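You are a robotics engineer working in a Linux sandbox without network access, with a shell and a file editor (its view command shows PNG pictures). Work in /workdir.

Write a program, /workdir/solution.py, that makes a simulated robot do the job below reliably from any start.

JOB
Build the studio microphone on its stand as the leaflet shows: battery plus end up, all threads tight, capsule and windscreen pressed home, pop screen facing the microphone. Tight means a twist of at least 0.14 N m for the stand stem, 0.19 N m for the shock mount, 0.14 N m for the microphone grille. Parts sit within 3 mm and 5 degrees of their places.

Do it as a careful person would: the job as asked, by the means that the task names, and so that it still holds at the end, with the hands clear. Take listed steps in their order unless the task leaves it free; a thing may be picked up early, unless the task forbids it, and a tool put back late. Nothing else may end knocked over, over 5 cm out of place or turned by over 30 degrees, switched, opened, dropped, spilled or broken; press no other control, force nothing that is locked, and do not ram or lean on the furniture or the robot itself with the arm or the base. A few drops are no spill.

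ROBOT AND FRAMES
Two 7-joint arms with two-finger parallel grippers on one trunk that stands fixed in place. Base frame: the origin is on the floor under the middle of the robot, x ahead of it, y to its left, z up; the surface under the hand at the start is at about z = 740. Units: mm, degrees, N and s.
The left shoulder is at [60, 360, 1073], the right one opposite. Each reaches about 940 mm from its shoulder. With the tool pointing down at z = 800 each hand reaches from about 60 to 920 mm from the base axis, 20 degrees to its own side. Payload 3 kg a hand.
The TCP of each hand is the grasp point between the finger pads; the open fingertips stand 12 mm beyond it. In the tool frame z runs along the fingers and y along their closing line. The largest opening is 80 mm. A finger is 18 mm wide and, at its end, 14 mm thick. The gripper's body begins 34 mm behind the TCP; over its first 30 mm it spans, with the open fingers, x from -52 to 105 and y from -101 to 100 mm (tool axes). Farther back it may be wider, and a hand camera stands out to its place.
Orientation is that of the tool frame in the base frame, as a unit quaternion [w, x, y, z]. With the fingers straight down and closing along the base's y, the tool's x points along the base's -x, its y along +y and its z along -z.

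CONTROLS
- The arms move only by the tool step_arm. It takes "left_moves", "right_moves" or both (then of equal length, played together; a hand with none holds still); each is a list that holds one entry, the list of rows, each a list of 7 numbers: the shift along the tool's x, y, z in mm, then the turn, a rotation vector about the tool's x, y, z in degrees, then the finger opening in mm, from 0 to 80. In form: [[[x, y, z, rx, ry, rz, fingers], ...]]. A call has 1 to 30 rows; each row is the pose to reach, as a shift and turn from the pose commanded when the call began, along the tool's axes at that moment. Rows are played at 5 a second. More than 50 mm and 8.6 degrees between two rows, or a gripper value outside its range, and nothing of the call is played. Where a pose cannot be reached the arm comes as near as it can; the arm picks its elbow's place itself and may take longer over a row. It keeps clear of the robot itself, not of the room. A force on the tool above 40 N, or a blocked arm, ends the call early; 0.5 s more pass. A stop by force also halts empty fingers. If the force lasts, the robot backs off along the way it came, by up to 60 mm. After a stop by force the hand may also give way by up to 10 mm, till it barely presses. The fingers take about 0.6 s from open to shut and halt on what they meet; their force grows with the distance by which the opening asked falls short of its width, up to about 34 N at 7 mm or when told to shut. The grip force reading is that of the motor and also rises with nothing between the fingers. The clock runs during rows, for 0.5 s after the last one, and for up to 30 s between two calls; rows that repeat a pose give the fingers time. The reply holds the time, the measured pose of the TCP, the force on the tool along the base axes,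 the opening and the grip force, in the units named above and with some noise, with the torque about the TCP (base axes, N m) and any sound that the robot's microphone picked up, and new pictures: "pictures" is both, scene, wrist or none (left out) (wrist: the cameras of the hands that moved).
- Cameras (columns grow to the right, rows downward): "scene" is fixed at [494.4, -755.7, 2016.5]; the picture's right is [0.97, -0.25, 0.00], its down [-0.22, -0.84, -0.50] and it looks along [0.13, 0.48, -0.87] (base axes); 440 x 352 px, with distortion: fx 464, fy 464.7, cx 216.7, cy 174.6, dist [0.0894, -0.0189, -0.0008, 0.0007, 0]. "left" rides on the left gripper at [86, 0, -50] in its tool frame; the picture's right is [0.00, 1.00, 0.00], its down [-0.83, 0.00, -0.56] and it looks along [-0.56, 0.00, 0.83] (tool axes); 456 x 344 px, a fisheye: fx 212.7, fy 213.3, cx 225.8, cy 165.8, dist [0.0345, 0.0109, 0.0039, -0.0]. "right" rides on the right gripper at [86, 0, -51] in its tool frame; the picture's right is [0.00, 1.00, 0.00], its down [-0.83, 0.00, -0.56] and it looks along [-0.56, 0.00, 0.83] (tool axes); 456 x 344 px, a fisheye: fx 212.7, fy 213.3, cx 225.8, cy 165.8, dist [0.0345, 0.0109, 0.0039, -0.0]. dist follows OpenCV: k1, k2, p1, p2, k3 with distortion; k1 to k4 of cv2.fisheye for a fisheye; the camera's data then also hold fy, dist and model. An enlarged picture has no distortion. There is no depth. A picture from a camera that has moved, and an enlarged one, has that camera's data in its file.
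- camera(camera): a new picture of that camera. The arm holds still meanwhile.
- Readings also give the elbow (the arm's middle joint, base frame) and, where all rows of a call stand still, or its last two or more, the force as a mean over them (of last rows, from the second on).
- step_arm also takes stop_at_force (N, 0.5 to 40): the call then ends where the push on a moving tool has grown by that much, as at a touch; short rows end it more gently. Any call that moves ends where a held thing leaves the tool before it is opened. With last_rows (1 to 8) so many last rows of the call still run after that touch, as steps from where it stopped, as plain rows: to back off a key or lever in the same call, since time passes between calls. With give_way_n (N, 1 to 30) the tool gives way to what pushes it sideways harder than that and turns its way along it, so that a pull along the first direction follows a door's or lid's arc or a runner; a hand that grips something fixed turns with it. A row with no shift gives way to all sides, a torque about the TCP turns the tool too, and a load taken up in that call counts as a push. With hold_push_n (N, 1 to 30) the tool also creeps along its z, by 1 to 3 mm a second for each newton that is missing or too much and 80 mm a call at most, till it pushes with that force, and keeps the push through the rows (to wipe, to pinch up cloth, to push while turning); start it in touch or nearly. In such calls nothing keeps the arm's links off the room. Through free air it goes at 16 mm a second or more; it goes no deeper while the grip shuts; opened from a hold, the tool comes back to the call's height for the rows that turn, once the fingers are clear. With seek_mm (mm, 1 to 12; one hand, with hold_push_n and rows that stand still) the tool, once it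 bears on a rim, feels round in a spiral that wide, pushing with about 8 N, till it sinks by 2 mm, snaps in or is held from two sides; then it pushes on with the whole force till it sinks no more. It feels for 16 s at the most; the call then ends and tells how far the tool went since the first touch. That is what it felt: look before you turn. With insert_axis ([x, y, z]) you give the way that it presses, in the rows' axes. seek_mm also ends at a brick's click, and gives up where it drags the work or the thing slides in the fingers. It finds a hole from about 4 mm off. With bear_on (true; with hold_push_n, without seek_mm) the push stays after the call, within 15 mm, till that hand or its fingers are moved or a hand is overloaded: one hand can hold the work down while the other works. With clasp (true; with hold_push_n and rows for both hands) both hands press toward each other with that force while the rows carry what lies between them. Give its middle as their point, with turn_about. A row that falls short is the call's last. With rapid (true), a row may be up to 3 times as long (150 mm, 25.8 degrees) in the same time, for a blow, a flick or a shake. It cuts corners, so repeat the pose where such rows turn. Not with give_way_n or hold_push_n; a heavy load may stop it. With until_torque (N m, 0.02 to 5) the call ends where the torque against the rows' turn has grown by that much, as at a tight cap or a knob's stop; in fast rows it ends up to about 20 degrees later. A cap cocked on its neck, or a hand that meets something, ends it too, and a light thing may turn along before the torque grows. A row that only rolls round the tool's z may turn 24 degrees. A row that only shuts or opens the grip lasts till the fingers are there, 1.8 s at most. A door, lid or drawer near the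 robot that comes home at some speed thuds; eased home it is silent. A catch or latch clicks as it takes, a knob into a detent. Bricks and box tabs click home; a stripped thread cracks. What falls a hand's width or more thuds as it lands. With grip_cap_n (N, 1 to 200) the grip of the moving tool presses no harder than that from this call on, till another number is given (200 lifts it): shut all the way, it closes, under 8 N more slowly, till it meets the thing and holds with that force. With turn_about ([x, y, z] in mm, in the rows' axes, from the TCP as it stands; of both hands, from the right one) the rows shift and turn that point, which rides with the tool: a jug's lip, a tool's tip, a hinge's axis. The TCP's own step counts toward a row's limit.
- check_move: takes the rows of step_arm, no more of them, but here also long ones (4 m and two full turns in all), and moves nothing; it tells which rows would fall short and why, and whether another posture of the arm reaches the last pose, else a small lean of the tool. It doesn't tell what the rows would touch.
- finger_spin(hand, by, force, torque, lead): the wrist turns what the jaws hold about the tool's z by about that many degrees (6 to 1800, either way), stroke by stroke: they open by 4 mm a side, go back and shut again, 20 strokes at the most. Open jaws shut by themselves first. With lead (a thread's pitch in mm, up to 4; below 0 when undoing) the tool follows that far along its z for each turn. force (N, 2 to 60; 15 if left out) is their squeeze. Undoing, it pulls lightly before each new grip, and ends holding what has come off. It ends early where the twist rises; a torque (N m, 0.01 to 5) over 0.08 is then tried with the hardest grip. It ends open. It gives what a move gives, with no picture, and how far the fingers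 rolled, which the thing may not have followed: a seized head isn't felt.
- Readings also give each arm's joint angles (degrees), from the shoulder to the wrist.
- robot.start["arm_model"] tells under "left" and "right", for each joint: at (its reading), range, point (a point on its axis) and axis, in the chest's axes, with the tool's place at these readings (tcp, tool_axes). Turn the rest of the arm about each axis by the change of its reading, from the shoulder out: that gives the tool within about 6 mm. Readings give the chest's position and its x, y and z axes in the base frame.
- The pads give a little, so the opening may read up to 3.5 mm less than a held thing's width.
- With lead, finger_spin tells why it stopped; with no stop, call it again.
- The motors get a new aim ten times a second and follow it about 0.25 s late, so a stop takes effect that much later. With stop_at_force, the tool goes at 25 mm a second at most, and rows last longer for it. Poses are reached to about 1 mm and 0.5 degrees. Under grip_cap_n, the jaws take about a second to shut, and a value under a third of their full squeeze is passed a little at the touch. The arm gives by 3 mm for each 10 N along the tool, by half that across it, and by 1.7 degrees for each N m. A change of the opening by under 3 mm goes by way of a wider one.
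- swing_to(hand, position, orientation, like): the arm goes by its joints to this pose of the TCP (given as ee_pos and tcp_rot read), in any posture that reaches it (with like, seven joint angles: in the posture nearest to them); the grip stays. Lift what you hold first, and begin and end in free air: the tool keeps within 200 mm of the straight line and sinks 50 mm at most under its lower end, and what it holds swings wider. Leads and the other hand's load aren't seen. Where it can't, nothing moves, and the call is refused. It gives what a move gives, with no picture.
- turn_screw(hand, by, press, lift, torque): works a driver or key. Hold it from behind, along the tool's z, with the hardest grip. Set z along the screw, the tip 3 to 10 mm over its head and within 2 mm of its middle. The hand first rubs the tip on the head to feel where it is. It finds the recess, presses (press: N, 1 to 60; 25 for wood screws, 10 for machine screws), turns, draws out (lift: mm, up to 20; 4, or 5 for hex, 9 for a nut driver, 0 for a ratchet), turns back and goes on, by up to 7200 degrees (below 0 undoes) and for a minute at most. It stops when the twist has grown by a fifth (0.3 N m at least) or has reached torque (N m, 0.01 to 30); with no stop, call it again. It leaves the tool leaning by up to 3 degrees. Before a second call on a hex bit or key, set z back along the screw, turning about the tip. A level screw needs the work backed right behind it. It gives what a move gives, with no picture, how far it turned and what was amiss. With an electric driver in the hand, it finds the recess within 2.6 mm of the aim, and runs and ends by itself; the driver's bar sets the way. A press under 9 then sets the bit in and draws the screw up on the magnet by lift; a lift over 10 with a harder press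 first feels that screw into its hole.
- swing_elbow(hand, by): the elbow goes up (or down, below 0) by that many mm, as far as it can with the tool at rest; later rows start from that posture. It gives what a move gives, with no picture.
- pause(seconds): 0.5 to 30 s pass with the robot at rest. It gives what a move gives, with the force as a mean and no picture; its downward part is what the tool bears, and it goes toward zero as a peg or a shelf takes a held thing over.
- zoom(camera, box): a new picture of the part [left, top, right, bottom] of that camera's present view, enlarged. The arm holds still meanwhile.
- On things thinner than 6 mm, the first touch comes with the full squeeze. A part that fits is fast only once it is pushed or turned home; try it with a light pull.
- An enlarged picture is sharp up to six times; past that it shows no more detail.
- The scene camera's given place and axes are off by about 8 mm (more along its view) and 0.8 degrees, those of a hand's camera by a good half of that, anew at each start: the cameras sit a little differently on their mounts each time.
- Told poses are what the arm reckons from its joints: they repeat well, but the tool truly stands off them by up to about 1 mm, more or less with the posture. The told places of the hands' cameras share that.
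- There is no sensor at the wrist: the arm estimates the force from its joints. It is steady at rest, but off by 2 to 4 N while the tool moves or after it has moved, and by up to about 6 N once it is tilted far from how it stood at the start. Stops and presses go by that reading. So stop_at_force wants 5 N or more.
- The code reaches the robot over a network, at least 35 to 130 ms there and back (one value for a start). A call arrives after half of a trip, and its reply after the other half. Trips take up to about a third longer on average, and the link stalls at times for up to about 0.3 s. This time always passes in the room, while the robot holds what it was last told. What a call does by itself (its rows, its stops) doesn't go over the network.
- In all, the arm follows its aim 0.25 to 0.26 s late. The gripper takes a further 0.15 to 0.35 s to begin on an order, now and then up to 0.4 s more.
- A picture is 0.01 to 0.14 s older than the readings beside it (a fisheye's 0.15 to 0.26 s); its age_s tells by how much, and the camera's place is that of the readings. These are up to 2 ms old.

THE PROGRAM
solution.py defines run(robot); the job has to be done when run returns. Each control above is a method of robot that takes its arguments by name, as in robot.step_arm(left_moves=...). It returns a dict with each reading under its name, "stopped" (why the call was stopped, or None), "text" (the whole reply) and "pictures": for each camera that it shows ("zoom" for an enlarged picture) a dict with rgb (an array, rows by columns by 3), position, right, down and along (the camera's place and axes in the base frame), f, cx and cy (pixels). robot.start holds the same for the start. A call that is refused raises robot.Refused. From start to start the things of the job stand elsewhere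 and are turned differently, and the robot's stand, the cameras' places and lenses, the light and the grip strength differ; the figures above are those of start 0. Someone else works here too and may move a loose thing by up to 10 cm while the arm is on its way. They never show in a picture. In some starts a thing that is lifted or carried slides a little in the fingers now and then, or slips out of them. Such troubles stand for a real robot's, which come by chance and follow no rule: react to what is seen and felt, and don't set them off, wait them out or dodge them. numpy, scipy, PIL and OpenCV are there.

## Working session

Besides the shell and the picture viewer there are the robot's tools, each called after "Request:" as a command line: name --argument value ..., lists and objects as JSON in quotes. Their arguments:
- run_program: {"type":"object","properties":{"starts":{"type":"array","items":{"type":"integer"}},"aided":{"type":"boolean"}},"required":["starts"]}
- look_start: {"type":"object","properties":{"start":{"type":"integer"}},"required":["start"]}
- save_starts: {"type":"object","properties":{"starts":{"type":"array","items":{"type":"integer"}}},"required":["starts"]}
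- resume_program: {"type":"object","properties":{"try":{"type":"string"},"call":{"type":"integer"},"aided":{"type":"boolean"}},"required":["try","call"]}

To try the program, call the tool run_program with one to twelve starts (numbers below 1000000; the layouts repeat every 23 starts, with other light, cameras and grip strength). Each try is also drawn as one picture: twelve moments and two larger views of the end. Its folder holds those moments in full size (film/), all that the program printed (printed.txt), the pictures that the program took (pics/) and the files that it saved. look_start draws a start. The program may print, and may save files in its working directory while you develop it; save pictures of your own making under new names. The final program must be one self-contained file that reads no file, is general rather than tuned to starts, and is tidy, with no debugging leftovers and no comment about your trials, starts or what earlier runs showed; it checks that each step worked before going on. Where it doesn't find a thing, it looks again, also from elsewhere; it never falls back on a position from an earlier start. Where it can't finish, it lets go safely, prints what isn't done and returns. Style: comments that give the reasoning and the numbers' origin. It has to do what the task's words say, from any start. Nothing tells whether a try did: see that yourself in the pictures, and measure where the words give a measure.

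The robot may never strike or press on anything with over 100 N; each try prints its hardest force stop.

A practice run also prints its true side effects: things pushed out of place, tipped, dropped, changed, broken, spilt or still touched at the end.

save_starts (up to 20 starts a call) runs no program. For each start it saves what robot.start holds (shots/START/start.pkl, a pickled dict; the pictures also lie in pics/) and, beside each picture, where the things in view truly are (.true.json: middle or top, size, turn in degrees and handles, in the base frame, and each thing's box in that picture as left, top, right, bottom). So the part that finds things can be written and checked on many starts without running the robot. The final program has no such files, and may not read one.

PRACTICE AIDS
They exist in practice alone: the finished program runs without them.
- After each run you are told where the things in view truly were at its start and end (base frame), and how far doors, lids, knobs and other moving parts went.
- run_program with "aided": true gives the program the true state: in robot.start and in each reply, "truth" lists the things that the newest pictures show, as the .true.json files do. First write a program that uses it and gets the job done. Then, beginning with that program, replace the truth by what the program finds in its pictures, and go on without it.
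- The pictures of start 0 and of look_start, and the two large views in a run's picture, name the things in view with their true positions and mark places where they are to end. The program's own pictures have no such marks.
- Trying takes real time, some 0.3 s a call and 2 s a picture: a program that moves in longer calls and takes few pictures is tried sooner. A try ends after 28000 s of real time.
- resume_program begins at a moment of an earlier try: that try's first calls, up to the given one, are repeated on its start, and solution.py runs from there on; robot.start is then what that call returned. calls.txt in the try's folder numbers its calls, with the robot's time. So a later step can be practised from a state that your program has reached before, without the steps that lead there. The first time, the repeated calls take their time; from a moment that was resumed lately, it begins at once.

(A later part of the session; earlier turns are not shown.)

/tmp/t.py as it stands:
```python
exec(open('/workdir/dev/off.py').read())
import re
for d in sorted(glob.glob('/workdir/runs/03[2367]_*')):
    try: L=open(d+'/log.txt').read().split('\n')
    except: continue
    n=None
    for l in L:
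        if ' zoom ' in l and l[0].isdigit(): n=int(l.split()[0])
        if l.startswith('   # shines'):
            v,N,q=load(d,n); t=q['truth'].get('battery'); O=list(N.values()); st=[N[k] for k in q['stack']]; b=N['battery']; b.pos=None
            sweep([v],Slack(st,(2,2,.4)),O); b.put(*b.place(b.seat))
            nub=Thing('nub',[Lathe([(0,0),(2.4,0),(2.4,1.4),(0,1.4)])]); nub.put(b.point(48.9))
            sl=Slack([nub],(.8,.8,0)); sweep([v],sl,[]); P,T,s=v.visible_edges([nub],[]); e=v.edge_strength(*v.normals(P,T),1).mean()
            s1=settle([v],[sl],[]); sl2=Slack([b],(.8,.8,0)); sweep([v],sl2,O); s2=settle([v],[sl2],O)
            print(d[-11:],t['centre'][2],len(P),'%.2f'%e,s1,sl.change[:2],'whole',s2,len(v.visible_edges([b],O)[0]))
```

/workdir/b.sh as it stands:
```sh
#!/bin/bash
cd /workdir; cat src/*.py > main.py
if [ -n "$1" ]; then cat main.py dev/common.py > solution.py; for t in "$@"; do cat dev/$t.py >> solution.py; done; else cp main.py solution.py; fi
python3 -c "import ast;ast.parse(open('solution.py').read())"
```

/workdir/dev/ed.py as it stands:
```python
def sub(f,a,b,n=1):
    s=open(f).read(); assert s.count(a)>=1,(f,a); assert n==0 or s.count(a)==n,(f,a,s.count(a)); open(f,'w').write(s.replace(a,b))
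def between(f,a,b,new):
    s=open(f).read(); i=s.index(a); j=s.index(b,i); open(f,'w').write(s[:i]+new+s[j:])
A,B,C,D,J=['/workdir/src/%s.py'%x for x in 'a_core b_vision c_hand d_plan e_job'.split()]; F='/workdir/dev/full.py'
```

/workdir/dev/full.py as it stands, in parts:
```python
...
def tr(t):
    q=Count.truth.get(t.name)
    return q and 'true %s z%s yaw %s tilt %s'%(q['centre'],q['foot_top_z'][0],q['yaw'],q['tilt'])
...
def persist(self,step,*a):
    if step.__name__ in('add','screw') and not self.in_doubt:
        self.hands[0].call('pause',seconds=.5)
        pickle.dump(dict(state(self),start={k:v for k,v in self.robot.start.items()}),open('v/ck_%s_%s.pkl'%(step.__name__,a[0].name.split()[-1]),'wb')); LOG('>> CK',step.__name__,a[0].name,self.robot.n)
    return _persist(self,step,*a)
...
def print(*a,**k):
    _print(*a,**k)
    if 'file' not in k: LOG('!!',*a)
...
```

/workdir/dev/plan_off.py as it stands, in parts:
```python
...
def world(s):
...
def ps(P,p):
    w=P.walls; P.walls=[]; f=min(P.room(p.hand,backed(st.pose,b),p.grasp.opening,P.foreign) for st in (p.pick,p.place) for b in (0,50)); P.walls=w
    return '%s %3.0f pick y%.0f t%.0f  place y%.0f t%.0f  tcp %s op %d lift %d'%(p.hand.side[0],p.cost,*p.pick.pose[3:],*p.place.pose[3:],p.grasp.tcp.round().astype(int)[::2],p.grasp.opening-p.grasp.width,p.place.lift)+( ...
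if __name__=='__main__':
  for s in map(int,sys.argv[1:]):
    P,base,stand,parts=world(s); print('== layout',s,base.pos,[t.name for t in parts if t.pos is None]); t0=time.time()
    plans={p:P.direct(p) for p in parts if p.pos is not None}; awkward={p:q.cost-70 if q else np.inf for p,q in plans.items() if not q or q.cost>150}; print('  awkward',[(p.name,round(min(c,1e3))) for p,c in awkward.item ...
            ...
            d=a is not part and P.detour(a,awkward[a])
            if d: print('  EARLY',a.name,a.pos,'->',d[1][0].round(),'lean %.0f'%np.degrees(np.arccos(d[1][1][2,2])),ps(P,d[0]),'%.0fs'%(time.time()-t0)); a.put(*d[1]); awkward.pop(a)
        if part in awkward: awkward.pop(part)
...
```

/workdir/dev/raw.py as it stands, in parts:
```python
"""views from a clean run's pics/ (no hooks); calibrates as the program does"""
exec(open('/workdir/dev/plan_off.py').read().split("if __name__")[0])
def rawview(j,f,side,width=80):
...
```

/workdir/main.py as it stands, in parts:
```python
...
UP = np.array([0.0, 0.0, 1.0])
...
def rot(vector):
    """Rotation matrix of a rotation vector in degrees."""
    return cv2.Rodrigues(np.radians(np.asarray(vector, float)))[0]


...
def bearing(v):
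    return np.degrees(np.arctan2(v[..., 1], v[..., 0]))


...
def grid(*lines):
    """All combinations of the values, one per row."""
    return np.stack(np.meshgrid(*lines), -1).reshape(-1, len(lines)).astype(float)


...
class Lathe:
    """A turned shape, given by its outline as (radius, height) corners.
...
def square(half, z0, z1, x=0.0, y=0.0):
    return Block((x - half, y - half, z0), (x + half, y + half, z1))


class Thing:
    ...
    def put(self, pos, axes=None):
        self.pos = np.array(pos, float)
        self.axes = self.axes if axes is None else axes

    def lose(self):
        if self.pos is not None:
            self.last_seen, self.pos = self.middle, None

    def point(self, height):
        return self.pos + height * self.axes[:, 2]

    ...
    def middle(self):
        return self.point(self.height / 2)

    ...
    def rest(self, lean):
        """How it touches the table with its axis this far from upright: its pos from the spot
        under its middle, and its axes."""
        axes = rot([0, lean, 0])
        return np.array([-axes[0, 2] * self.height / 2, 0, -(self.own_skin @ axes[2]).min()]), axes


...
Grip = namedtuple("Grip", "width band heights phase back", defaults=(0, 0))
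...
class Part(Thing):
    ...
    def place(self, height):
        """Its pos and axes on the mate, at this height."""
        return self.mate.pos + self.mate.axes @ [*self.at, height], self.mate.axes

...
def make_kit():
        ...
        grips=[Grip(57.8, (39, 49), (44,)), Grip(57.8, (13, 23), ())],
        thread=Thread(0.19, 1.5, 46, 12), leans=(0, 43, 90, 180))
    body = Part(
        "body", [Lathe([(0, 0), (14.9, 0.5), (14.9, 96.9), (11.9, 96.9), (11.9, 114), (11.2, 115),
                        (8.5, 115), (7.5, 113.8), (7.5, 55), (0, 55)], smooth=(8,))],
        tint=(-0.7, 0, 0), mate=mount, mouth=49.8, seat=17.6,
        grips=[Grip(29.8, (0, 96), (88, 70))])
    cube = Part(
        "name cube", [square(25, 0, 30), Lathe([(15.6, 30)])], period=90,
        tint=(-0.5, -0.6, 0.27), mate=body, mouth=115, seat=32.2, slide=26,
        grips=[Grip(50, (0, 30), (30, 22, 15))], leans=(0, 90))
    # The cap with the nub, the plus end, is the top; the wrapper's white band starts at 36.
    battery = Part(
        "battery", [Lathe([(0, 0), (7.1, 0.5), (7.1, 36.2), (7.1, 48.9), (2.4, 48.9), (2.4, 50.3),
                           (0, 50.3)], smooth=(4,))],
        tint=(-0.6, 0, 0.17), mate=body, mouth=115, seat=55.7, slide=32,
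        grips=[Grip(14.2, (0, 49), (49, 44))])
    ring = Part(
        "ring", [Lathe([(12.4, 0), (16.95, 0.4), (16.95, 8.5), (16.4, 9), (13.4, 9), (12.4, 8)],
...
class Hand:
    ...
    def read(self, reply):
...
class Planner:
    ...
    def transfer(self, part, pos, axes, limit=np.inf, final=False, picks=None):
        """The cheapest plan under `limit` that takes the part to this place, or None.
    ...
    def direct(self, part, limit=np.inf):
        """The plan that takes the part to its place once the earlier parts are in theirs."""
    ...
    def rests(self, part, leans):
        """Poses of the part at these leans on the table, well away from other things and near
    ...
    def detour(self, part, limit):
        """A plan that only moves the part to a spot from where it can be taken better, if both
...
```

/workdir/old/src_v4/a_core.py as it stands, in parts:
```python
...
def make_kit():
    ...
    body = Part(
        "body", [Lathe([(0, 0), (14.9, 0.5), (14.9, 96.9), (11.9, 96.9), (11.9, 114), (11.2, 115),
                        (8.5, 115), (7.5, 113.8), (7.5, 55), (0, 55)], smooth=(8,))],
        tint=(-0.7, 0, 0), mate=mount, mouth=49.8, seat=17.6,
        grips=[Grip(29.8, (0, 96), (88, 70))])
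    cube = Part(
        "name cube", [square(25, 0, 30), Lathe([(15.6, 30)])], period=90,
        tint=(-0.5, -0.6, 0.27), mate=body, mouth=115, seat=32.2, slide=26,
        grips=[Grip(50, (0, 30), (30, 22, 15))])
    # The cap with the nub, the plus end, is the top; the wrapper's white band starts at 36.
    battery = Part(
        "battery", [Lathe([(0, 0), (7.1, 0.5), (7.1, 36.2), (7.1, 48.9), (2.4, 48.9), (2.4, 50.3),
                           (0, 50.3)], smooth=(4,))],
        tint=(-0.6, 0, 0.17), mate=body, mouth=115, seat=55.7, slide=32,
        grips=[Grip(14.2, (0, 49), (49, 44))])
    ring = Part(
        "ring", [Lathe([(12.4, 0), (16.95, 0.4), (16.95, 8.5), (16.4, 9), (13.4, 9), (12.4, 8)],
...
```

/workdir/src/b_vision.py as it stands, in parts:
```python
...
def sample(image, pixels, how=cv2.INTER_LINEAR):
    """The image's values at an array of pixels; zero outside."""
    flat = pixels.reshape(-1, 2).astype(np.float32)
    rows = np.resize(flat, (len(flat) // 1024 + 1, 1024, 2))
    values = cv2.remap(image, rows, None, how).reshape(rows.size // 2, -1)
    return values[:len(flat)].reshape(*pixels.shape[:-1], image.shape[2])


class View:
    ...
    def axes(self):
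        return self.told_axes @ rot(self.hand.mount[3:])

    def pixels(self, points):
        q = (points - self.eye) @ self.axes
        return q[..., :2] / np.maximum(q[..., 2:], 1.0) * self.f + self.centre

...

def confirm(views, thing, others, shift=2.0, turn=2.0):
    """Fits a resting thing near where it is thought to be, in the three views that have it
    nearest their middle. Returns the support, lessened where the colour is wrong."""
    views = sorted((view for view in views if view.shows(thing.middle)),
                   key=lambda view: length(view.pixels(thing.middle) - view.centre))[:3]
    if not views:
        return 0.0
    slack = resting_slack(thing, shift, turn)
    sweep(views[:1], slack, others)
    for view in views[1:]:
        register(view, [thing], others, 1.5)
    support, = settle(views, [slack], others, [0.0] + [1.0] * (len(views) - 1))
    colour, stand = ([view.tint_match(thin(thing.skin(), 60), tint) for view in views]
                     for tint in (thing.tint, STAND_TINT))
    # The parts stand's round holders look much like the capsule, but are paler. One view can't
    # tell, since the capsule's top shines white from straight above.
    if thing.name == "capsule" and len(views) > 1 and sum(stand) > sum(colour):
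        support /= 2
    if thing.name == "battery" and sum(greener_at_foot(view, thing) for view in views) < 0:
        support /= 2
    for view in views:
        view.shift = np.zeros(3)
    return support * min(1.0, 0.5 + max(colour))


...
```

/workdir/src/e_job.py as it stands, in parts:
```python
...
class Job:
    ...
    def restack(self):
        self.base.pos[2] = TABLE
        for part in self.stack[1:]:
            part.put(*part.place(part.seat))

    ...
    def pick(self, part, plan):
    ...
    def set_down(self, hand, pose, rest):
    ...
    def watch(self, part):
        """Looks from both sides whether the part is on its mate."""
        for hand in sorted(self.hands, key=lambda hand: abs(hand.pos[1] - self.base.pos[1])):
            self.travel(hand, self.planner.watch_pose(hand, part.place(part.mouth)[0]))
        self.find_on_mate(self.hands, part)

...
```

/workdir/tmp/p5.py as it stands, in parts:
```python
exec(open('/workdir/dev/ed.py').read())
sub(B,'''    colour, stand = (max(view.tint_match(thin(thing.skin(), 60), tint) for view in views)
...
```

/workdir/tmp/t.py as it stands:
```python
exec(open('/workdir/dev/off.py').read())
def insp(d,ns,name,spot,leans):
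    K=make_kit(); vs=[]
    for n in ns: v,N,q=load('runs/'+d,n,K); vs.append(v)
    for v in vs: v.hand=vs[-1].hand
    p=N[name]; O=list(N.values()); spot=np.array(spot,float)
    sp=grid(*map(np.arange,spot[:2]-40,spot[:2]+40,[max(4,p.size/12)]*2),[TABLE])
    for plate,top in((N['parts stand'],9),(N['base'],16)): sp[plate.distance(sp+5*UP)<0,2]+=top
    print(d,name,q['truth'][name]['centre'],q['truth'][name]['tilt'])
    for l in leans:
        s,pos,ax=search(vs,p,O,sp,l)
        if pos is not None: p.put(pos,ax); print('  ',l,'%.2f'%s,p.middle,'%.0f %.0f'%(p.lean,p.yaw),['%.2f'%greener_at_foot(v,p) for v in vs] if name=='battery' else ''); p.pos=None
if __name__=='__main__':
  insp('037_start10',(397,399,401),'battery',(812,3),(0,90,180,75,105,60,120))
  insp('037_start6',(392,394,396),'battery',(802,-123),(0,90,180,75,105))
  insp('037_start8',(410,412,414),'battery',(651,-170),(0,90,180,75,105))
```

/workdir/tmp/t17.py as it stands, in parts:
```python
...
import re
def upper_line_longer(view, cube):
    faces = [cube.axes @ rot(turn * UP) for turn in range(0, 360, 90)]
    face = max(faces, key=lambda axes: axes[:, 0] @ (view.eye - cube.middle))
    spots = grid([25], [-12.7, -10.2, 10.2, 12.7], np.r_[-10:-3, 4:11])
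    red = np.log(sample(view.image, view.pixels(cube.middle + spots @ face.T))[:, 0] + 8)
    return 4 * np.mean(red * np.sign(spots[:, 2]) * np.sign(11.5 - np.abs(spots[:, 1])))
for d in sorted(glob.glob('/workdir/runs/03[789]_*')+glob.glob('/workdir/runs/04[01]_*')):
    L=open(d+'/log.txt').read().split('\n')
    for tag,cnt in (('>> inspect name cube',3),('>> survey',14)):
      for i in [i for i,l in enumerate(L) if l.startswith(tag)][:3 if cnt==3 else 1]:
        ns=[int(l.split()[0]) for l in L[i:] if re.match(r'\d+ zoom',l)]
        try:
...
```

```bash
cd /workdir && export OMP_NUM_THREADS=1; python3 - <<'E'
exec(open('dev/ed.py').read())
sub(B,'''def confirm(views''','''def upper_line_longer(view, cube):
    """The cube differs end for end only by its lettering, whose upper line reaches 11 mm to
    either side and the lower one 9. Gives about 1 from nearby, and -1 if it is the other way up."""
    faces = [cube.axes @ rot(turn * UP) for turn in range(0, 360, 90)]
    face = max(faces, key=lambda axes: axes[:, 0] @ (view.eye - cube.middle))
    spots = grid([25], [-12.7, -10.2, 10.2, 12.7], np.r_[-10:-3, 4:11])
    red = np.log(sample(view.image, view.pixels(cube.middle + spots @ face.T))[:, 0] + 8)
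    return 4 * np.mean(red * np.sign(spots[:, 2] * (11.5 - np.abs(spots[:, 1]))))


def confirm(views''')
sub(B,'''        support /= 2
    for view in views:
        view.shift''','''        support /= 2
    if thing.name == "name cube" and len(views) > 1 and sum(
            upper_line_longer(view, thing) for view in views) < -0.5:
        support /= 2
    for view in views:
        view.shift''')
sub(A,'''[square(25, 0, 30), Lathe([(15.6, 30)])], period=90,''','''[square(25, 0, 30), Lathe([(15.6, 0)]), Lathe([(15.6, 30)])], period=90,''')
sub(A,'''grips=[Grip(50, (0, 30), (30, 22, 15))], leans=(0, 90))''','''grips=[Grip(50, (0, 30), (30, 22, 15))])''')
E
./b.sh; cat > tmp/t18.py <<'E'
exec(open('/workdir/dev/plan_off.py').read().split("if __name__")[0])
for s in map(int,sys.argv[1:]):
    P,base,stand,parts=world(s); c=parts[3]; print('== layout',s,c.pos)
    if c.pos is None: continue
    for p in parts[:3]: p.put(*p.place(p.seat))
    c.put(c.point(30),c.axes@rot([0,180,0]))
    for k in range(4):
        t0=time.time(); p=P.direct(c)
        d=not(p and k) and P.detour(c,p.cost-70 if p else np.inf)
        if d:
            c.put(*d[1]); print('  detour',ps(P,d[0]),'lean %.0f'%c.lean,c.middle,'%.0fs'%(time.time()-t0),flush=True)
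            if 95<c.lean<130:
                o,a=c.rest(90); f=rot(bearing(c.axes[:,2])*UP); c.put(np.array([*c.middle[:2],740])+f@o,f@a)
            continue
        print('  direct',p and ps(P,p),'%.0fs'%(time.time()-t0),flush=True); break
E
timeout 550 python3 tmp/t18.py 0 3 7 11 16
```

```text
== layout 0 [825.  64. 740.]
  detour l  72 pick y-63 t20  place y36 t-40  tcp [5 5] op 14 lift 0 lean 120 [598.9   31.21 769.15] 1s
  direct l  89 pick y-144 t-56  place y0 t34  tcp [ 0 30] op 14 lift 26 4s
== layout 3 [677. 485. 740.]
  detour l 101 pick y-125 t-55  place y-137 t35  tcp [-12   5] op 14 lift 0 lean 90 [635.11 174.93 765.  ] 4s
  direct l  93 pick y-137 t-25  place y-90 t65  tcp [ 0 30] op 14 lift 0 3s
== layout 7 [749. 411. 740.]
  detour l 119 pick y-61 t-45  place y-207 t30  tcp [-12   5] op 14 lift 0 lean 105 [573.13 103.93 768.03] 1s
  direct r  93 pick y153 t-56  place y0 t34  tcp [ 0 30] op 14 lift 26 3s
== layout 11 [815. 278. 740.]
  detour l  87 pick y-128 t-35  place y-151 t25  tcp [-5  5] op 14 lift 0 lean 120 [623.91 -48.66 769.15] 1s
  direct l  91 pick y-151 t-56  place y-0 t34  tcp [ 0 30] op 14 lift 26 2s
== layout 16 [755. 232. 740.]
  detour l  76 pick y-151 t20  place y43 t-55  tcp [0 5] op 14 lift 0 lean 105 [599.05 147.95 768.03] 1s
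  direct l  93 pick y-137 t-25  place y-90 t65  tcp [ 0 30] op 14 lift 0 3s
```

```bash
cd /workdir && cat > dev/flip.py <<'E'

# ---- dev: really turns the cube over first (by misleading the program), to practise the recovery
SIGN=[1]; _ull=upper_line_longer
def upper_line_longer(view,cube): return SIGN[0]*_ull(view,cube)
def build(self):
    self.persist(self.take_stock); cube=self.parts[3]; target=95 if self.base.pos[1]>100 else 5
    SIGN[0]=-1; cube.put(cube.point(30),cube.axes@rot([0,180,0])); cube.fallen=True
    for k in range(4):
        if cube.pos is not None and cube.lean<target: break
        if cube.pos is not None and cube.lean<95:
            r=next(filter(lambda x:x[0],((self.planner.transfer(cube,*rest),rest) for rest in itertools.chain(*self.planner.rests(cube,[0])))),None)
            if not r: break
            self.pick(cube,r[0]); self.set_down(r[0].hand,r[0].place.pose,r[1])
        else: self.persist(self.make_handy,cube,np.inf)
        print('misled: lean',cube.lean,tr(cube))
    SIGN[0]=1; cube.lose(); cube.fallen=True; self.in_doubt=True
    for part in self.parts[:4]:
        self.persist(self.add,part); self.stack.append(part); self.restack(); print('in place:',part.name,tr(part))
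    self.watch(cube)
    for h in self.hands: self.persist(self.park,h)
Job.build=build
E
sed -i 's/^def after_inspect.*/&/' dev/full.py; ./b.sh full flip; sleep 240; pgrep -fc bench.py; cat tmp/b1.txt tmp/b2.txt | awk '{k=$1; $2=""; $NF=""; if(k==p){ if($0!=l) print "DIFF\n" l "\n" $0; else if($0~/!|0\.[0-5]/) print "same " $0} p=k; l=$0}'; cat tmp/b1.txt tmp/b2.txt | grep -c new
```

```text
2
DIFF
043_start137  tand 0.81 stem 0.47 !25 ount 0.83 body 0.90 cube 0.93 tery 0.96 ring 0.91 sule 0.81 ille 0.87 reen 0.99 
043_start137  tand 0.81 stem 0.84 ount 0.83 body 0.90 cube 0.93 tery 0.96 ring 0.91 sule 0.81 ille 0.87 reen 0.99 
same 043_start128  tand 0.78 stem 0.97 ount 0.82 body 0.94 cube 0.99 !6 tery 0.96 ring 0.91 sule 0.93 ille 0.66 !6 reen 0.97 
same 041_start99  tand 0.75 !6 stem 0.70 ount 0.78 body 0.94 cube 0.91 tery 0.87 ring 0.81 sule 0.85 ille 0.79 reen 0.98 
same 040_start87  tand 0.80 stem 0.78 ount 0.81 body 0.91 cube 0.96 tery 0.95 ring 0.92 sule 0.70 !6 ille 0.84 reen 0.99 
22
```

Request:
run_program --starts '[92,118,99,103]' --aided true

```text
start 92: the program ran to its end; ended at 676 s after 302 calls; force stops 0; side effects: none; picture: runs/044_start92/film.png
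truly, at the start (base frame, mm): microphone body middle [726.0, -404.0, 797.0], turned 158.0 degrees; name cube middle [825.0, 64.0, 755.0], turned 27.0 degrees; green battery middle [581.0, -192.0, 765.0], turned -91.0 degrees; orange channel ring middle [739.0, 210.0, 744.0], turned -90.0 degrees; square post middle [874.0, -335.0, 819.0], turned -86.0 degrees; pop screen middle [848.0, -395.0, 824.0], turned -86.0 degrees; stand stem middle [697.0, 80.0, 765.0], turned 105.0 degrees; shock mount middle [602.0, -82.0, 765.0], turned -4.0 degrees; microphone capsule middle [673.0, -252.0, 756.0], turned -100.0 degrees; microphone grille middle [732.0, 15.0, 765.0], turned -170.0 degrees; red windscreen middle [624.0, 158.0, 767.0], turned 42.0 degrees; microphone stand base middle [740.0, -125.0, 760.0], turned -90.0 degrees; microphone parts stand middle [836.0, -331.0, 764.0], turned -86.0 degrees; clear tube middle [780.0, -625.0, 815.0], turned -90.0 degrees; brass collar middle [680.0, -665.0, 749.0], turned -90.0 degrees
truly, at the end (base frame, mm): microphone body middle [741.0, -99.0, 875.0], turned -102.0 degrees; name cube middle [740.0, -99.0, 865.0], turned 90.0 degrees; green battery middle [581.0, -192.0, 765.0], turned -91.0 degrees; orange channel ring middle [739.0, 210.0, 744.0], turned -90.0 degrees; square post middle [874.0, -335.0, 819.0], turned -86.0 degrees; pop screen middle [848.0, -395.0, 824.0], turned -86.0 degrees; stand stem middle [740.0, -100.0, 786.0], turned 111.0 degrees; shock mount middle [740.0, -100.0, 825.0], turned 12.0 degrees; microphone capsule middle [673.0, -252.0, 756.0], turned -100.0 degrees; microphone grille middle [732.0, 15.0, 765.0], turned -170.0 degrees; red windscreen middle [624.0, 158.0, 767.0], turned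 42.0 degrees
misled: lean 90.07918071585085 true [615.0, 57.0, 765.0] z740.0 yaw 127.0 tilt 90
in place: stem true [740.0, -100.0, 786.0] z760.0 yaw 111.0 tilt 0
in place: shock mount true [740.0, -100.0, 825.0] z800.0 yaw 11.0 tilt 0
in place: body true [741.0, -99.0, 875.0] z817.0 yaw -102.0 tilt 0
in place: name cube true [740.0, -99.0, 865.0] z850.0 yaw 90.0 tilt 0

start 118: the program ran to its end; ended at 660 s after 293 calls; force stops 0; side effects: none; picture: runs/044_start118/film.png
truly, at the start (base frame, mm): microphone body middle [641.0, -184.0, 797.0], turned -54.0 degrees; name cube middle [677.0, 485.0, 755.0], turned -125.0 degrees; green battery middle [773.0, -95.0, 765.0], turned 138.0 degrees; orange channel ring middle [713.0, 297.0, 744.0], turned 57.0 degrees; square post middle [863.0, -236.0, 819.0], turned -84.0 degrees; pop screen middle [839.0, -297.0, 824.0], turned -84.0 degrees; stand stem middle [705.0, 203.0, 765.0], turned 135.0 degrees; shock mount middle [639.0, -8.0, 765.0], turned -41.0 degrees; microphone capsule middle [821.0, -96.0, 756.0], turned -172.0 degrees; microphone grille middle [911.0, 130.0, 765.0], turned -137.0 degrees; red windscreen middle [789.0, 417.0, 767.0], turned -143.0 degrees; microphone parts stand middle [825.0, -234.0, 764.0], turned -84.0 degrees; microphone stand base middle [790.0, 75.0, 760.0], turned -90.0 degrees; brass collar middle [730.0, -465.0, 749.0], turned -90.0 degrees; clear tube middle [830.0, -425.0, 815.0], turned -90.0 degrees
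truly, at the end (base frame, mm): microphone body middle [791.0, 100.0, 875.0], turned -50.0 degrees; name cube middle [791.0, 100.0, 865.0], turned 90.0 degrees; green battery middle [773.0, -95.0, 765.0], turned 138.0 degrees; orange channel ring middle [713.0, 297.0, 744.0], turned 57.0 degrees; square post middle [863.0, -236.0, 819.0], turned -84.0 degrees; pop screen middle [839.0, -297.0, 824.0], turned -84.0 degrees; stand stem middle [791.0, 100.0, 786.0], turned 104.0 degrees; shock mount middle [791.0, 100.0, 825.0], turned -52.0 degrees; microphone capsule middle [821.0, -96.0, 756.0], turned -172.0 degrees; microphone grille middle [911.0, 130.0, 765.0], turned -137.0 degrees; red windscreen middle [789.0, 417.0, 767.0], turned -143.0 degrees
misled: lean 90.10918667302805 true [635.0, 389.0, 765.0] z740.0 yaw 54.0 tilt 90
in place: stem true [791.0, 100.0, 786.0] z760.0 yaw 104.0 tilt 0
in place: shock mount true [791.0, 100.0, 825.0] z800.0 yaw -52.0 tilt 0
in place: body true [791.0, 100.0, 875.0] z817.0 yaw -50.0 tilt 0
in place: name cube true [791.0, 100.0, 865.0] z850.0 yaw 90.0 tilt 0

start 99: the program ran to its end; ended at 932 s after 402 calls; force stops 0; side effects: none; picture: runs/044_start99/film.png
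truly, at the start (base frame, mm): microphone body middle [711.0, -73.0, 797.0], turned -142.0 degrees; name cube middle [749.0, 411.0, 755.0], turned 29.0 degrees; green battery middle [582.0, -15.0, 765.0], turned 17.0 degrees; orange channel ring middle [565.0, 379.0, 744.0], turned 20.0 degrees; square post middle [744.0, -215.0, 819.0], turned -83.0 degrees; pop screen middle [721.0, -276.0, 824.0], turned -83.0 degrees; stand stem middle [569.0, 144.0, 765.0], turned -116.0 degrees; shock mount middle [593.0, 79.0, 765.0], turned -177.0 degrees; microphone capsule middle [875.0, -3.0, 756.0], turned 52.0 degrees; microphone grille middle [726.0, 269.0, 765.0], turned -131.0 degrees; red windscreen middle [596.0, 263.0, 767.0], turned -70.0 degrees; microphone parts stand middle [706.0, -214.0, 764.0], turned -83.0 degrees; microphone stand base middle [740.0, 75.0, 760.0], turned -90.0 degrees; clear tube middle [780.0, -425.0, 815.0], turned -90.0 degrees; brass collar middle [680.0, -465.0, 749.0], turned -90.0 degrees
truly, at the end (base frame, mm): microphone body middle [739.0, 100.0, 875.0], turned -146.0 degrees; name cube middle [739.0, 101.0, 865.0], turned 179.0 degrees; green battery middle [582.0, -15.0, 765.0], turned 17.0 degrees; orange channel ring middle [565.0, 379.0, 744.0], turned 20.0 degrees; square post middle [744.0, -215.0, 819.0], turned -83.0 degrees; pop screen middle [721.0, -276.0, 824.0], turned -83.0 degrees; stand stem middle [739.0, 100.0, 786.0], turned -135.0 degrees; shock mount middle [739.0, 100.0, 825.0], turned 178.0 degrees; microphone capsule middle [875.0, -3.0, 756.0], turned 52.0 degrees; microphone grille middle [726.0, 269.0, 765.0], turned -131.0 degrees; red windscreen middle [596.0, 263.0, 767.0], turned -70.0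 degrees; top bush middle [680.0, -565.0, 748.0], turned -90.0 degrees; brass collar middle [680.0, -465.0, 749.0], turned -90.0 degrees
misled: lean 89.7796235620946 true [582.0, -86.0, 765.0] z740.0 yaw -63.0 tilt 90
misled: lean 0.0 true [574.0, -91.0, 755.0] z740.0 yaw 89.0 tilt 180
setback: the stem slipped out of the fingers
in place: stem true [739.0, 100.0, 786.0] z760.0 yaw -135.0 tilt 0
in place: shock mount true [739.0, 100.0, 825.0] z800.0 yaw 178.0 tilt 0
in place: body true [739.0, 100.0, 875.0] z817.0 yaw -146.0 tilt 0
setback: the left hand falls short of its goal
in place: name cube true [739.0, 101.0, 865.0] z850.0 yaw 179.0 tilt 0

start 103: the program ran to its end; ended at 658 s after 291 calls; force stops 0; side effects: none; picture: runs/044_start103/film.png
truly, at the start (base frame, mm): microphone body middle [919.0, -127.0, 797.0], turned 50.0 degrees; name cube middle [815.0, 278.0, 755.0], turned -38.0 degrees; green battery middle [606.0, 65.0, 765.0], turned -147.0 degrees; orange channel ring middle [838.0, 432.0, 744.0], turned 177.0 degrees; square post middle [753.0, -275.0, 819.0], turned -91.0 degrees; pop screen middle [722.0, -332.0, 824.0], turned -91.0 degrees; stand stem middle [620.0, 212.0, 765.0], turned -107.0 degrees; shock mount middle [659.0, -47.0, 765.0], turned 28.0 degrees; microphone capsule middle [711.0, -119.0, 756.0], turned 61.0 degrees; microphone grille middle [897.0, 80.0, 765.0], turned 108.0 degrees; red windscreen middle [725.0, 189.0, 767.0], turned -75.0 degrees; microphone parts stand middle [715.0, -268.0, 764.0], turned -91.0 degrees; clear tube middle [830.0, -475.0, 815.0], turned -90.0 degrees; microphone stand base middle [790.0, 25.0, 760.0], turned -90.0 degrees; brass collar middle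 [730.0, -515.0, 749.0], turned -90.0 degrees; striped drum middle [835.0, -565.0, 799.0], turned -90.0 degrees
truly, at the end (base frame, mm): microphone body middle [789.0, 51.0, 875.0], turned 85.0 degrees; name cube middle [790.0, 51.0, 865.0], turned -91.0 degrees; green battery middle [606.0, 65.0, 765.0], turned -147.0 degrees; orange channel ring middle [838.0, 432.0, 744.0], turned 177.0 degrees; square post middle [753.0, -275.0, 819.0], turned -91.0 degrees; pop screen middle [722.0, -332.0, 824.0], turned -91.0 degrees; stand stem middle [789.0, 50.0, 786.0], turned -162.0 degrees; shock mount middle [789.0, 50.0, 825.0], turned 24.0 degrees; microphone capsule middle [711.0, -119.0, 756.0], turned 61.0 degrees; microphone grille middle [897.0, 80.0, 765.0], turned 108.0 degrees; red windscreen middle [725.0, 189.0, 767.0], turned -75.0 degrees
misled: lean 89.90927008093081 true [674.0, 317.0, 765.0] z740.0 yaw 48.0 tilt 90
in place: stem true [789.0, 50.0, 786.0] z760.0 yaw -162.0 tilt 0
in place: shock mount true [789.0, 50.0, 825.0] z800.0 yaw 24.0 tilt 0
in place: body true [789.0, 51.0, 875.0] z817.0 yaw 85.0 tilt 0
in place: name cube true [790.0, 51.0, 865.0] z850.0 yaw -91.0 tilt 0
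```

```bash
cd /workdir; L=runs/044_start99/log.txt; n=$(grep -n "falls short" $L | head -1 | cut -d: -f1); sed -n "$((n-22)),$((n+8))p" $L | cut -c1-250; grep "search name cube\|inspect name cube\|^>> pick name" $L | cut -c1-220; cat runs/043_start134/printed.txt; sed -n 1,6p runs/043_start134/calls.txt
```

```text
>> inspect name cube  cpu 188 09:43:22
336 step_ l 755.7 [728.7, 391.3, 816.9] F [0.6, -1.6, -1.4] T -0.07 w 79.9 [-12, 75, 26, 35, -22, 107, -174]
337 step_ l 762.4 [685.4, 323.4, 932.2] F [0.5, -0.3, -0.9] T -0.03 w 79.9 [16, 20, -12, 116, 2, 36, 18]
338 step_ l 764.9 [670.7, 302.6, 927.9] F [1.0, -1.1, 0.7] T -0.07 w 79.9 [24, 22, -20, 112, 10, 47, 76]
339 zoom l
340 step_ l 768.3 [600.5, 385.5, 875.7] F [-0.6, -2.0, 0.4] T 0.05 w 79.9 [8, 17, -10, 129, 6, 35, -4]
341 zoom l
342 step_ l 772.0 [685.9, 479.5, 893.8] F [-0.1, -2.1, -0.7] T 0.03 w 79.9 [-13, 28, 2, 107, -2, 45, -97]
343 zoom l
   # search name cube 3 0 0.33 [687.76 390.23 739.92] 4s [339]
   # search name cube 3 90 0.99 [705.8  391.5  764.97] 4s [339]
   # search name cube 3 180 0.44 [700.84 391.71 769.94] 4s [339]
   # inspect name cube 0.99 spots [690.28 389.71 765.  ] middle [690.83 390.67 764.97] lean 90 yaw -177 fit_042 true [691.0, 389.0, 765.0] z740.0 yaw 93.0 tilt 90
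>> fit name cube left cost 130 pick [ 675.85  389.85  776.48 -176.86  -55.99] place [739.71 111.12 897.5  -89.68  34.  ] lift 18 tcp [-11.5   0.   30. ] op 64 cpu 203 09:44:00
>> pick name cube left cost 130 pick [ 675.85  389.85  776.48 -176.86  -55.99] place [739.71 111.12 897.5  -89.68  34.  ] lift 18 tcp [-11.5   0.   30. ] op 64 cpu 203 09:44:00
344 step_ l 787.8 [685.9, 479.4, 893.9] F [-0.1, -1.9, 0.0] T 0.04 w 63.6 [-13, 28, 2, 107, -2, 45, -97]
345 step_ l 792.9 [634.7, 387.5, 844.2] F [-0.1, -0.1, -1.1] T -0.04 w 63.6 [-67, 44, 58, 131, -164, 34, -52]
346 zoom l
   # check_unmoved name cube [0.97] [706.48 389.41 764.91] -177.0
   # check_unmoved grille [0.89] [725.78 268.86 740.21] 0.0
347 step_ l 794.6 [634.6, 387.2, 809.1] F [-0.2, -0.1, -1.3] T -0.04 w 63.6 [-85, 82, 67, 132, -163, 46, -91] left hand out of reach, approached as far as the arm can: row 2 (row 2: joint 5 at its end (1 is at the shoulder); short by 4.0 mm and 0.0 d
348 step_ l 795.3 [634.3, 387.2, 808.2] F [-1.5, 1.7, -1.9] T -0.13 w 63.6 [-85, 81, 66, 132, -164, 45, -90] left hand out of reach, approached as far as the arm can: row 1 (row 1: joint 5 at its end (1 is at the shoulder); short by 4.0 mm and 0.0 de
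!! setback: the left hand falls short of its goal
>> withdraw cpu 204 09:44:28
349 step_ l 796.5 [634.5, 387.2, 808.1] F [-1.3, 1.7, -1.7] T -0.16 w 75.8 [-85, 81, 66, 132, -164, 45, -90]
350 step_ l 797.8 [585.1, 384.8, 841.5] F [-1.1, 0.5, -1.6] T -0.14 w 75.8 [-93, 76, 70, 143, -162, 47, -89]
351 step_ l 804.5 [400.9, 539.1, 1080.8] F [-0.7, -0.5, 0.1] T -0.09 w 75.8 [-122, 82, 122, 140, -60, 104, 24]
352 swing l 810.5 [401.0, 539.1, 1081.2] F [0.4, -0.5, -0.4] T -0.1 w 75.8 [-9, -30, -17, 146, -10, 64, -19]
>> survey cpu 204 09:44:45
353 step_ l 812.4 [560.1, 539.6, 1099.6] F [0.5, -0.6, -0.2] T -0.09 w 75.8 [-4, -4, -16, 119, -1, 65, -19]
354 zoom l
>> pick name cube left cost 100 pick [753.34 404.22 764.74 -60.61 -45.  ] place [ 579.64  -86.88  779.31 -152.27   30.  ] lift 0 tcp [-9.  0.  5.] op 64 cpu 64 09:22:43
>> inspect name cube  cpu 65 09:24:02
   # search name cube 3 0 0.41 [589.35 -83.12 739.96] 4s [69]
   # search name cube 3 90 0.97 [594.83 -80.45 765.08] 4s [69]
   # search name cube 3 180 0.42 [592.81 -80.91 770.04] 4s [69]
   # inspect name cube 0.97 spots [573.15 -90.29 768.03] middle [581.43 -87.19 765.14] lean 90 yaw -153 fit_006 true [582.0, -86.0, 765.0] z740.0 yaw -63.0 tilt 90
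>> pick name cube left cost 86 pick [572.53 -91.67 774.18  26.7   33.78] place [ 564.15  -90.29  765.   -180.    -56.  ] lift 0 tcp [ 9.  0. 25.] op 64 cpu 77 09:24:46
   # search name cube 8 0 0.44 [574.52 -90.58 739.78] 5s [94]
   # search name cube 8 0 0.44 [574.52 -90.58 739.78] 4s [94]
   # search name cube 8 90 0.56 [573.1  -59.74 764.78] 6s [94]
   # search name cube 8 180 0.87 [574.51 -90.58 769.78] 3s [94]
>> inspect name cube  cpu 104 09:27:31
   # search name cube 3 0 0.49 [572.76 -91.26 740.  ] 4s [113]
   # search name cube 3 90 0.46 [577.7  -91.23 764.79] 5s [113]
   # search name cube 3 180 0.99 [572.77 -91.27 770.02] 3s [113]
   # inspect name cube 0.99 spots [574.51 -90.58 754.78] [573.15 -90.29 740.  ] middle [572.77 -91.27 755.02] lean 180 yaw -1 fit_010 true [574.0, -91.0, 755.0] z740.0 yaw 89.0 tilt 180
>> pick name cube left cost 111 pick [ 559.03  -89.91  764.75 -180.57  -55.  ] place [ 700.27  390.18  776.5  -177.29   35.  ] lift 0 tcp [-11.5   0.    5. ] op 64 cpu 186 09:42:14
>> inspect name cube  cpu 188 09:43:22
   # search name cube 3 0 0.33 [687.76 390.23 739.92] 4s [339]
   # search name cube 3 90 0.99 [705.8  391.5  764.97] 4s [339]
   # search name cube 3 180 0.44 [700.84 391.71 769.94] 4s [339]
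   # inspect name cube 0.99 spots [690.28 389.71 765.  ] middle [690.83 390.67 764.97] lean 90 yaw -177 fit_042 true [691.0, 389.0, 765.0] z740.0 yaw 93.0 tilt 90
>> pick name cube left cost 130 pick [ 675.85  389.85  776.48 -176.86  -55.99] place [739.71 111.12 897.5  -89.68  34.  ] lift 18 tcp [-11.5   0.   30. ] op 64 cpu 203 09:44:00
>> pick name cube left cost 133 pick [ 675.55  389.32  769.7  -176.87  -48.31] place [735.09 105.55 899.5  -89.85  42.  ] lift 20 tcp [-5.  0. 30.] op 64 cpu 226 09:45:49
setback: the left hand falls short of its goal
in place: stem
in place: shock mount
in place: body
in place: name cube
in place: battery
in place: ring
in place: capsule
in place: grille
in place: windscreen
in place: post
in place: pop screen
1 4.0 s step_arm
2 7.5 s step_arm
3 9.3 s step_arm
4 9.5 s zoom
5 11.6 s step_arm
6 11.7 s zoom
```

```bash
cd /workdir && cat tmp/b1.txt tmp/b2.txt | awk '{k=$1; $2=""; $NF=""; if(k==p){ if($0!=l) print "DIFF\n" l "\n" $0; else if($0~/!|0\.[0-5]/) print "same " $0} p=k; l=$0}'; cat tmp/b1.txt tmp/b2.txt | grep -c new; grep -h "setback" runs/03[89]*/printed.txt runs/04*/printed.txt | sort | uniq -c | sort -rn
```

```text
DIFF
043_start137  tand 0.81 stem 0.47 !25 ount 0.83 body 0.90 cube 0.93 tery 0.96 ring 0.91 sule 0.81 ille 0.87 reen 0.99 
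043_start137  tand 0.81 stem 0.84 ount 0.83 body 0.90 cube 0.93 tery 0.96 ring 0.91 sule 0.81 ille 0.87 reen 0.99 
same 043_start128  tand 0.78 stem 0.97 ount 0.82 body 0.94 cube 0.99 !6 tery 0.96 ring 0.91 sule 0.93 ille 0.66 !6 reen 0.97 
same 041_start99  tand 0.75 !6 stem 0.70 ount 0.78 body 0.94 cube 0.91 tery 0.87 ring 0.81 sule 0.85 ille 0.79 reen 0.98 
same 040_start87  tand 0.80 stem 0.78 ount 0.81 body 0.91 cube 0.96 tery 0.95 ring 0.92 sule 0.70 !6 ille 0.84 reen 0.99 
same 040_start79  tand 0.76 stem 0.85 ount 0.78 body 0.91 cube 0.99 tery 0.80 ring 0.90 sule 0.42 ille 0.75 reen 0.97 
32
     13 setback: no hand can take the capsule where it is
      5 setback: there is no room to turn the shock mount
      5 setback: no hand can take the grille where it is
      4 setback: the name cube is not where it was
      4 setback: the fingers shut to 0.0 mm, not 22
      4 setback: the capsule is not where it was
      3 setback: the stem slipped out of the fingers
      3 setback: the post is not to be seen
      3 setback: the left hand falls short of its goal
      3 setback: the grille is not where it was
      3 setback: no hand can take the post where it is
      2 setback: the shock mount slipped out of the fingers
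      2 setback: the ring is not where it was
      2 setback: the capsule slipped out of the fingers
      1 setback: the stem is not where it was
      1 setback: the shock mount is not where it was
      1 setback: the post slipped out of the fingers
      1 setback: the post or its place is not where it should be
      1 setback: the post is not where it was
      1 setback: the post has slid down in the fingers
      1 setback: the name cube slipped out of the fingers
      1 setback: the grille is not to be seen
      1 setback: the fingers shut to 0.0 mm, not 57.8
      1 setback: the body has slid down in the fingers
```

```bash
cd /workdir && ./b.sh && awk 'length>100' solution.py; python3 -m pyflakes solution.py 2>&1 | head; diff <(cat old/src_v9/*.py) solution.py; cp -r src old/src_v10
```

```text
python3.13: No module named pyflakes
345c345
<         "name cube", [square(25, 0, 30), Lathe([(15.6, 30)])], period=90,
---
>         "name cube", [square(25, 0, 30), Lathe([(15.6, 0)]), Lathe([(15.6, 30)])], period=90,
347c347
<         grips=[Grip(50, (0, 30), (30, 22, 15))], leans=(0, 90))
---
>         grips=[Grip(50, (0, 30), (30, 22, 15))])
666a667,676
> def upper_line_longer(view, cube):
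>     """The cube differs end for end only by its lettering, whose upper line reaches 11 mm to
>     either side and the lower one 9. Gives about 1 from nearby, and -1 if it is the other way up."""
>     faces = [cube.axes @ rot(turn * UP) for turn in range(0, 360, 90)]
>     face = max(faces, key=lambda axes: axes[:, 0] @ (view.eye - cube.middle))
>     spots = grid([25], [-12.7, -10.2, 10.2, 12.7], np.r_[-10:-3, 4:11])
>     red = np.log(sample(view.image, view.pixels(cube.middle + spots @ face.T))[:, 0] + 8)
>     return 4 * np.mean(red * np.sign(spots[:, 2] * (11.5 - np.abs(spots[:, 1]))))
> 
> 
686a697,699
>     if thing.name == "name cube" and len(views) > 1 and sum(
>             upper_line_longer(view, thing) for view in views) < -0.5:
>         support /= 2
726c739,743
<             found.append((score.max(), feet[these][score.argmax()], axes))
---
>             # The best spot may be the thing's shadow, so the best one apart from it counts too.
>             for _ in range(2):
>                 foot = feet[these][score.argmax()]
>                 found.append((score.max(), foot, axes))
>                 score[length(feet[these] - foot) < 10] = 0
1410,1411c1427,1428
<                 self.find(views, thing)
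<                 if thing in self.parts and (thing.pos is None or self.surveys > 1):
---
>                 support = self.find(views, thing)
>                 if thing in self.parts and (support < SURE or self.surveys > 1):
1492c1509
<         """Looks for a thing that stands upright."""
---
>         """Looks for a thing that stands upright, and returns the support of the best fit."""
1495a1513
>         return support
1553,1554c1571,1577
<         hand.slide_in(pose, APPROACH - 10)
<         hand.close(plan.grasp.width, part.squeeze)
---
>         try:
>             hand.slide_in(pose, APPROACH - 10)
>             hand.close(plan.grasp.width, part.squeeze)
>         except Setback:
>             # The part was mistaken, or has been pushed: either way it has to be found anew.
>             part.lose()
>             raise
```

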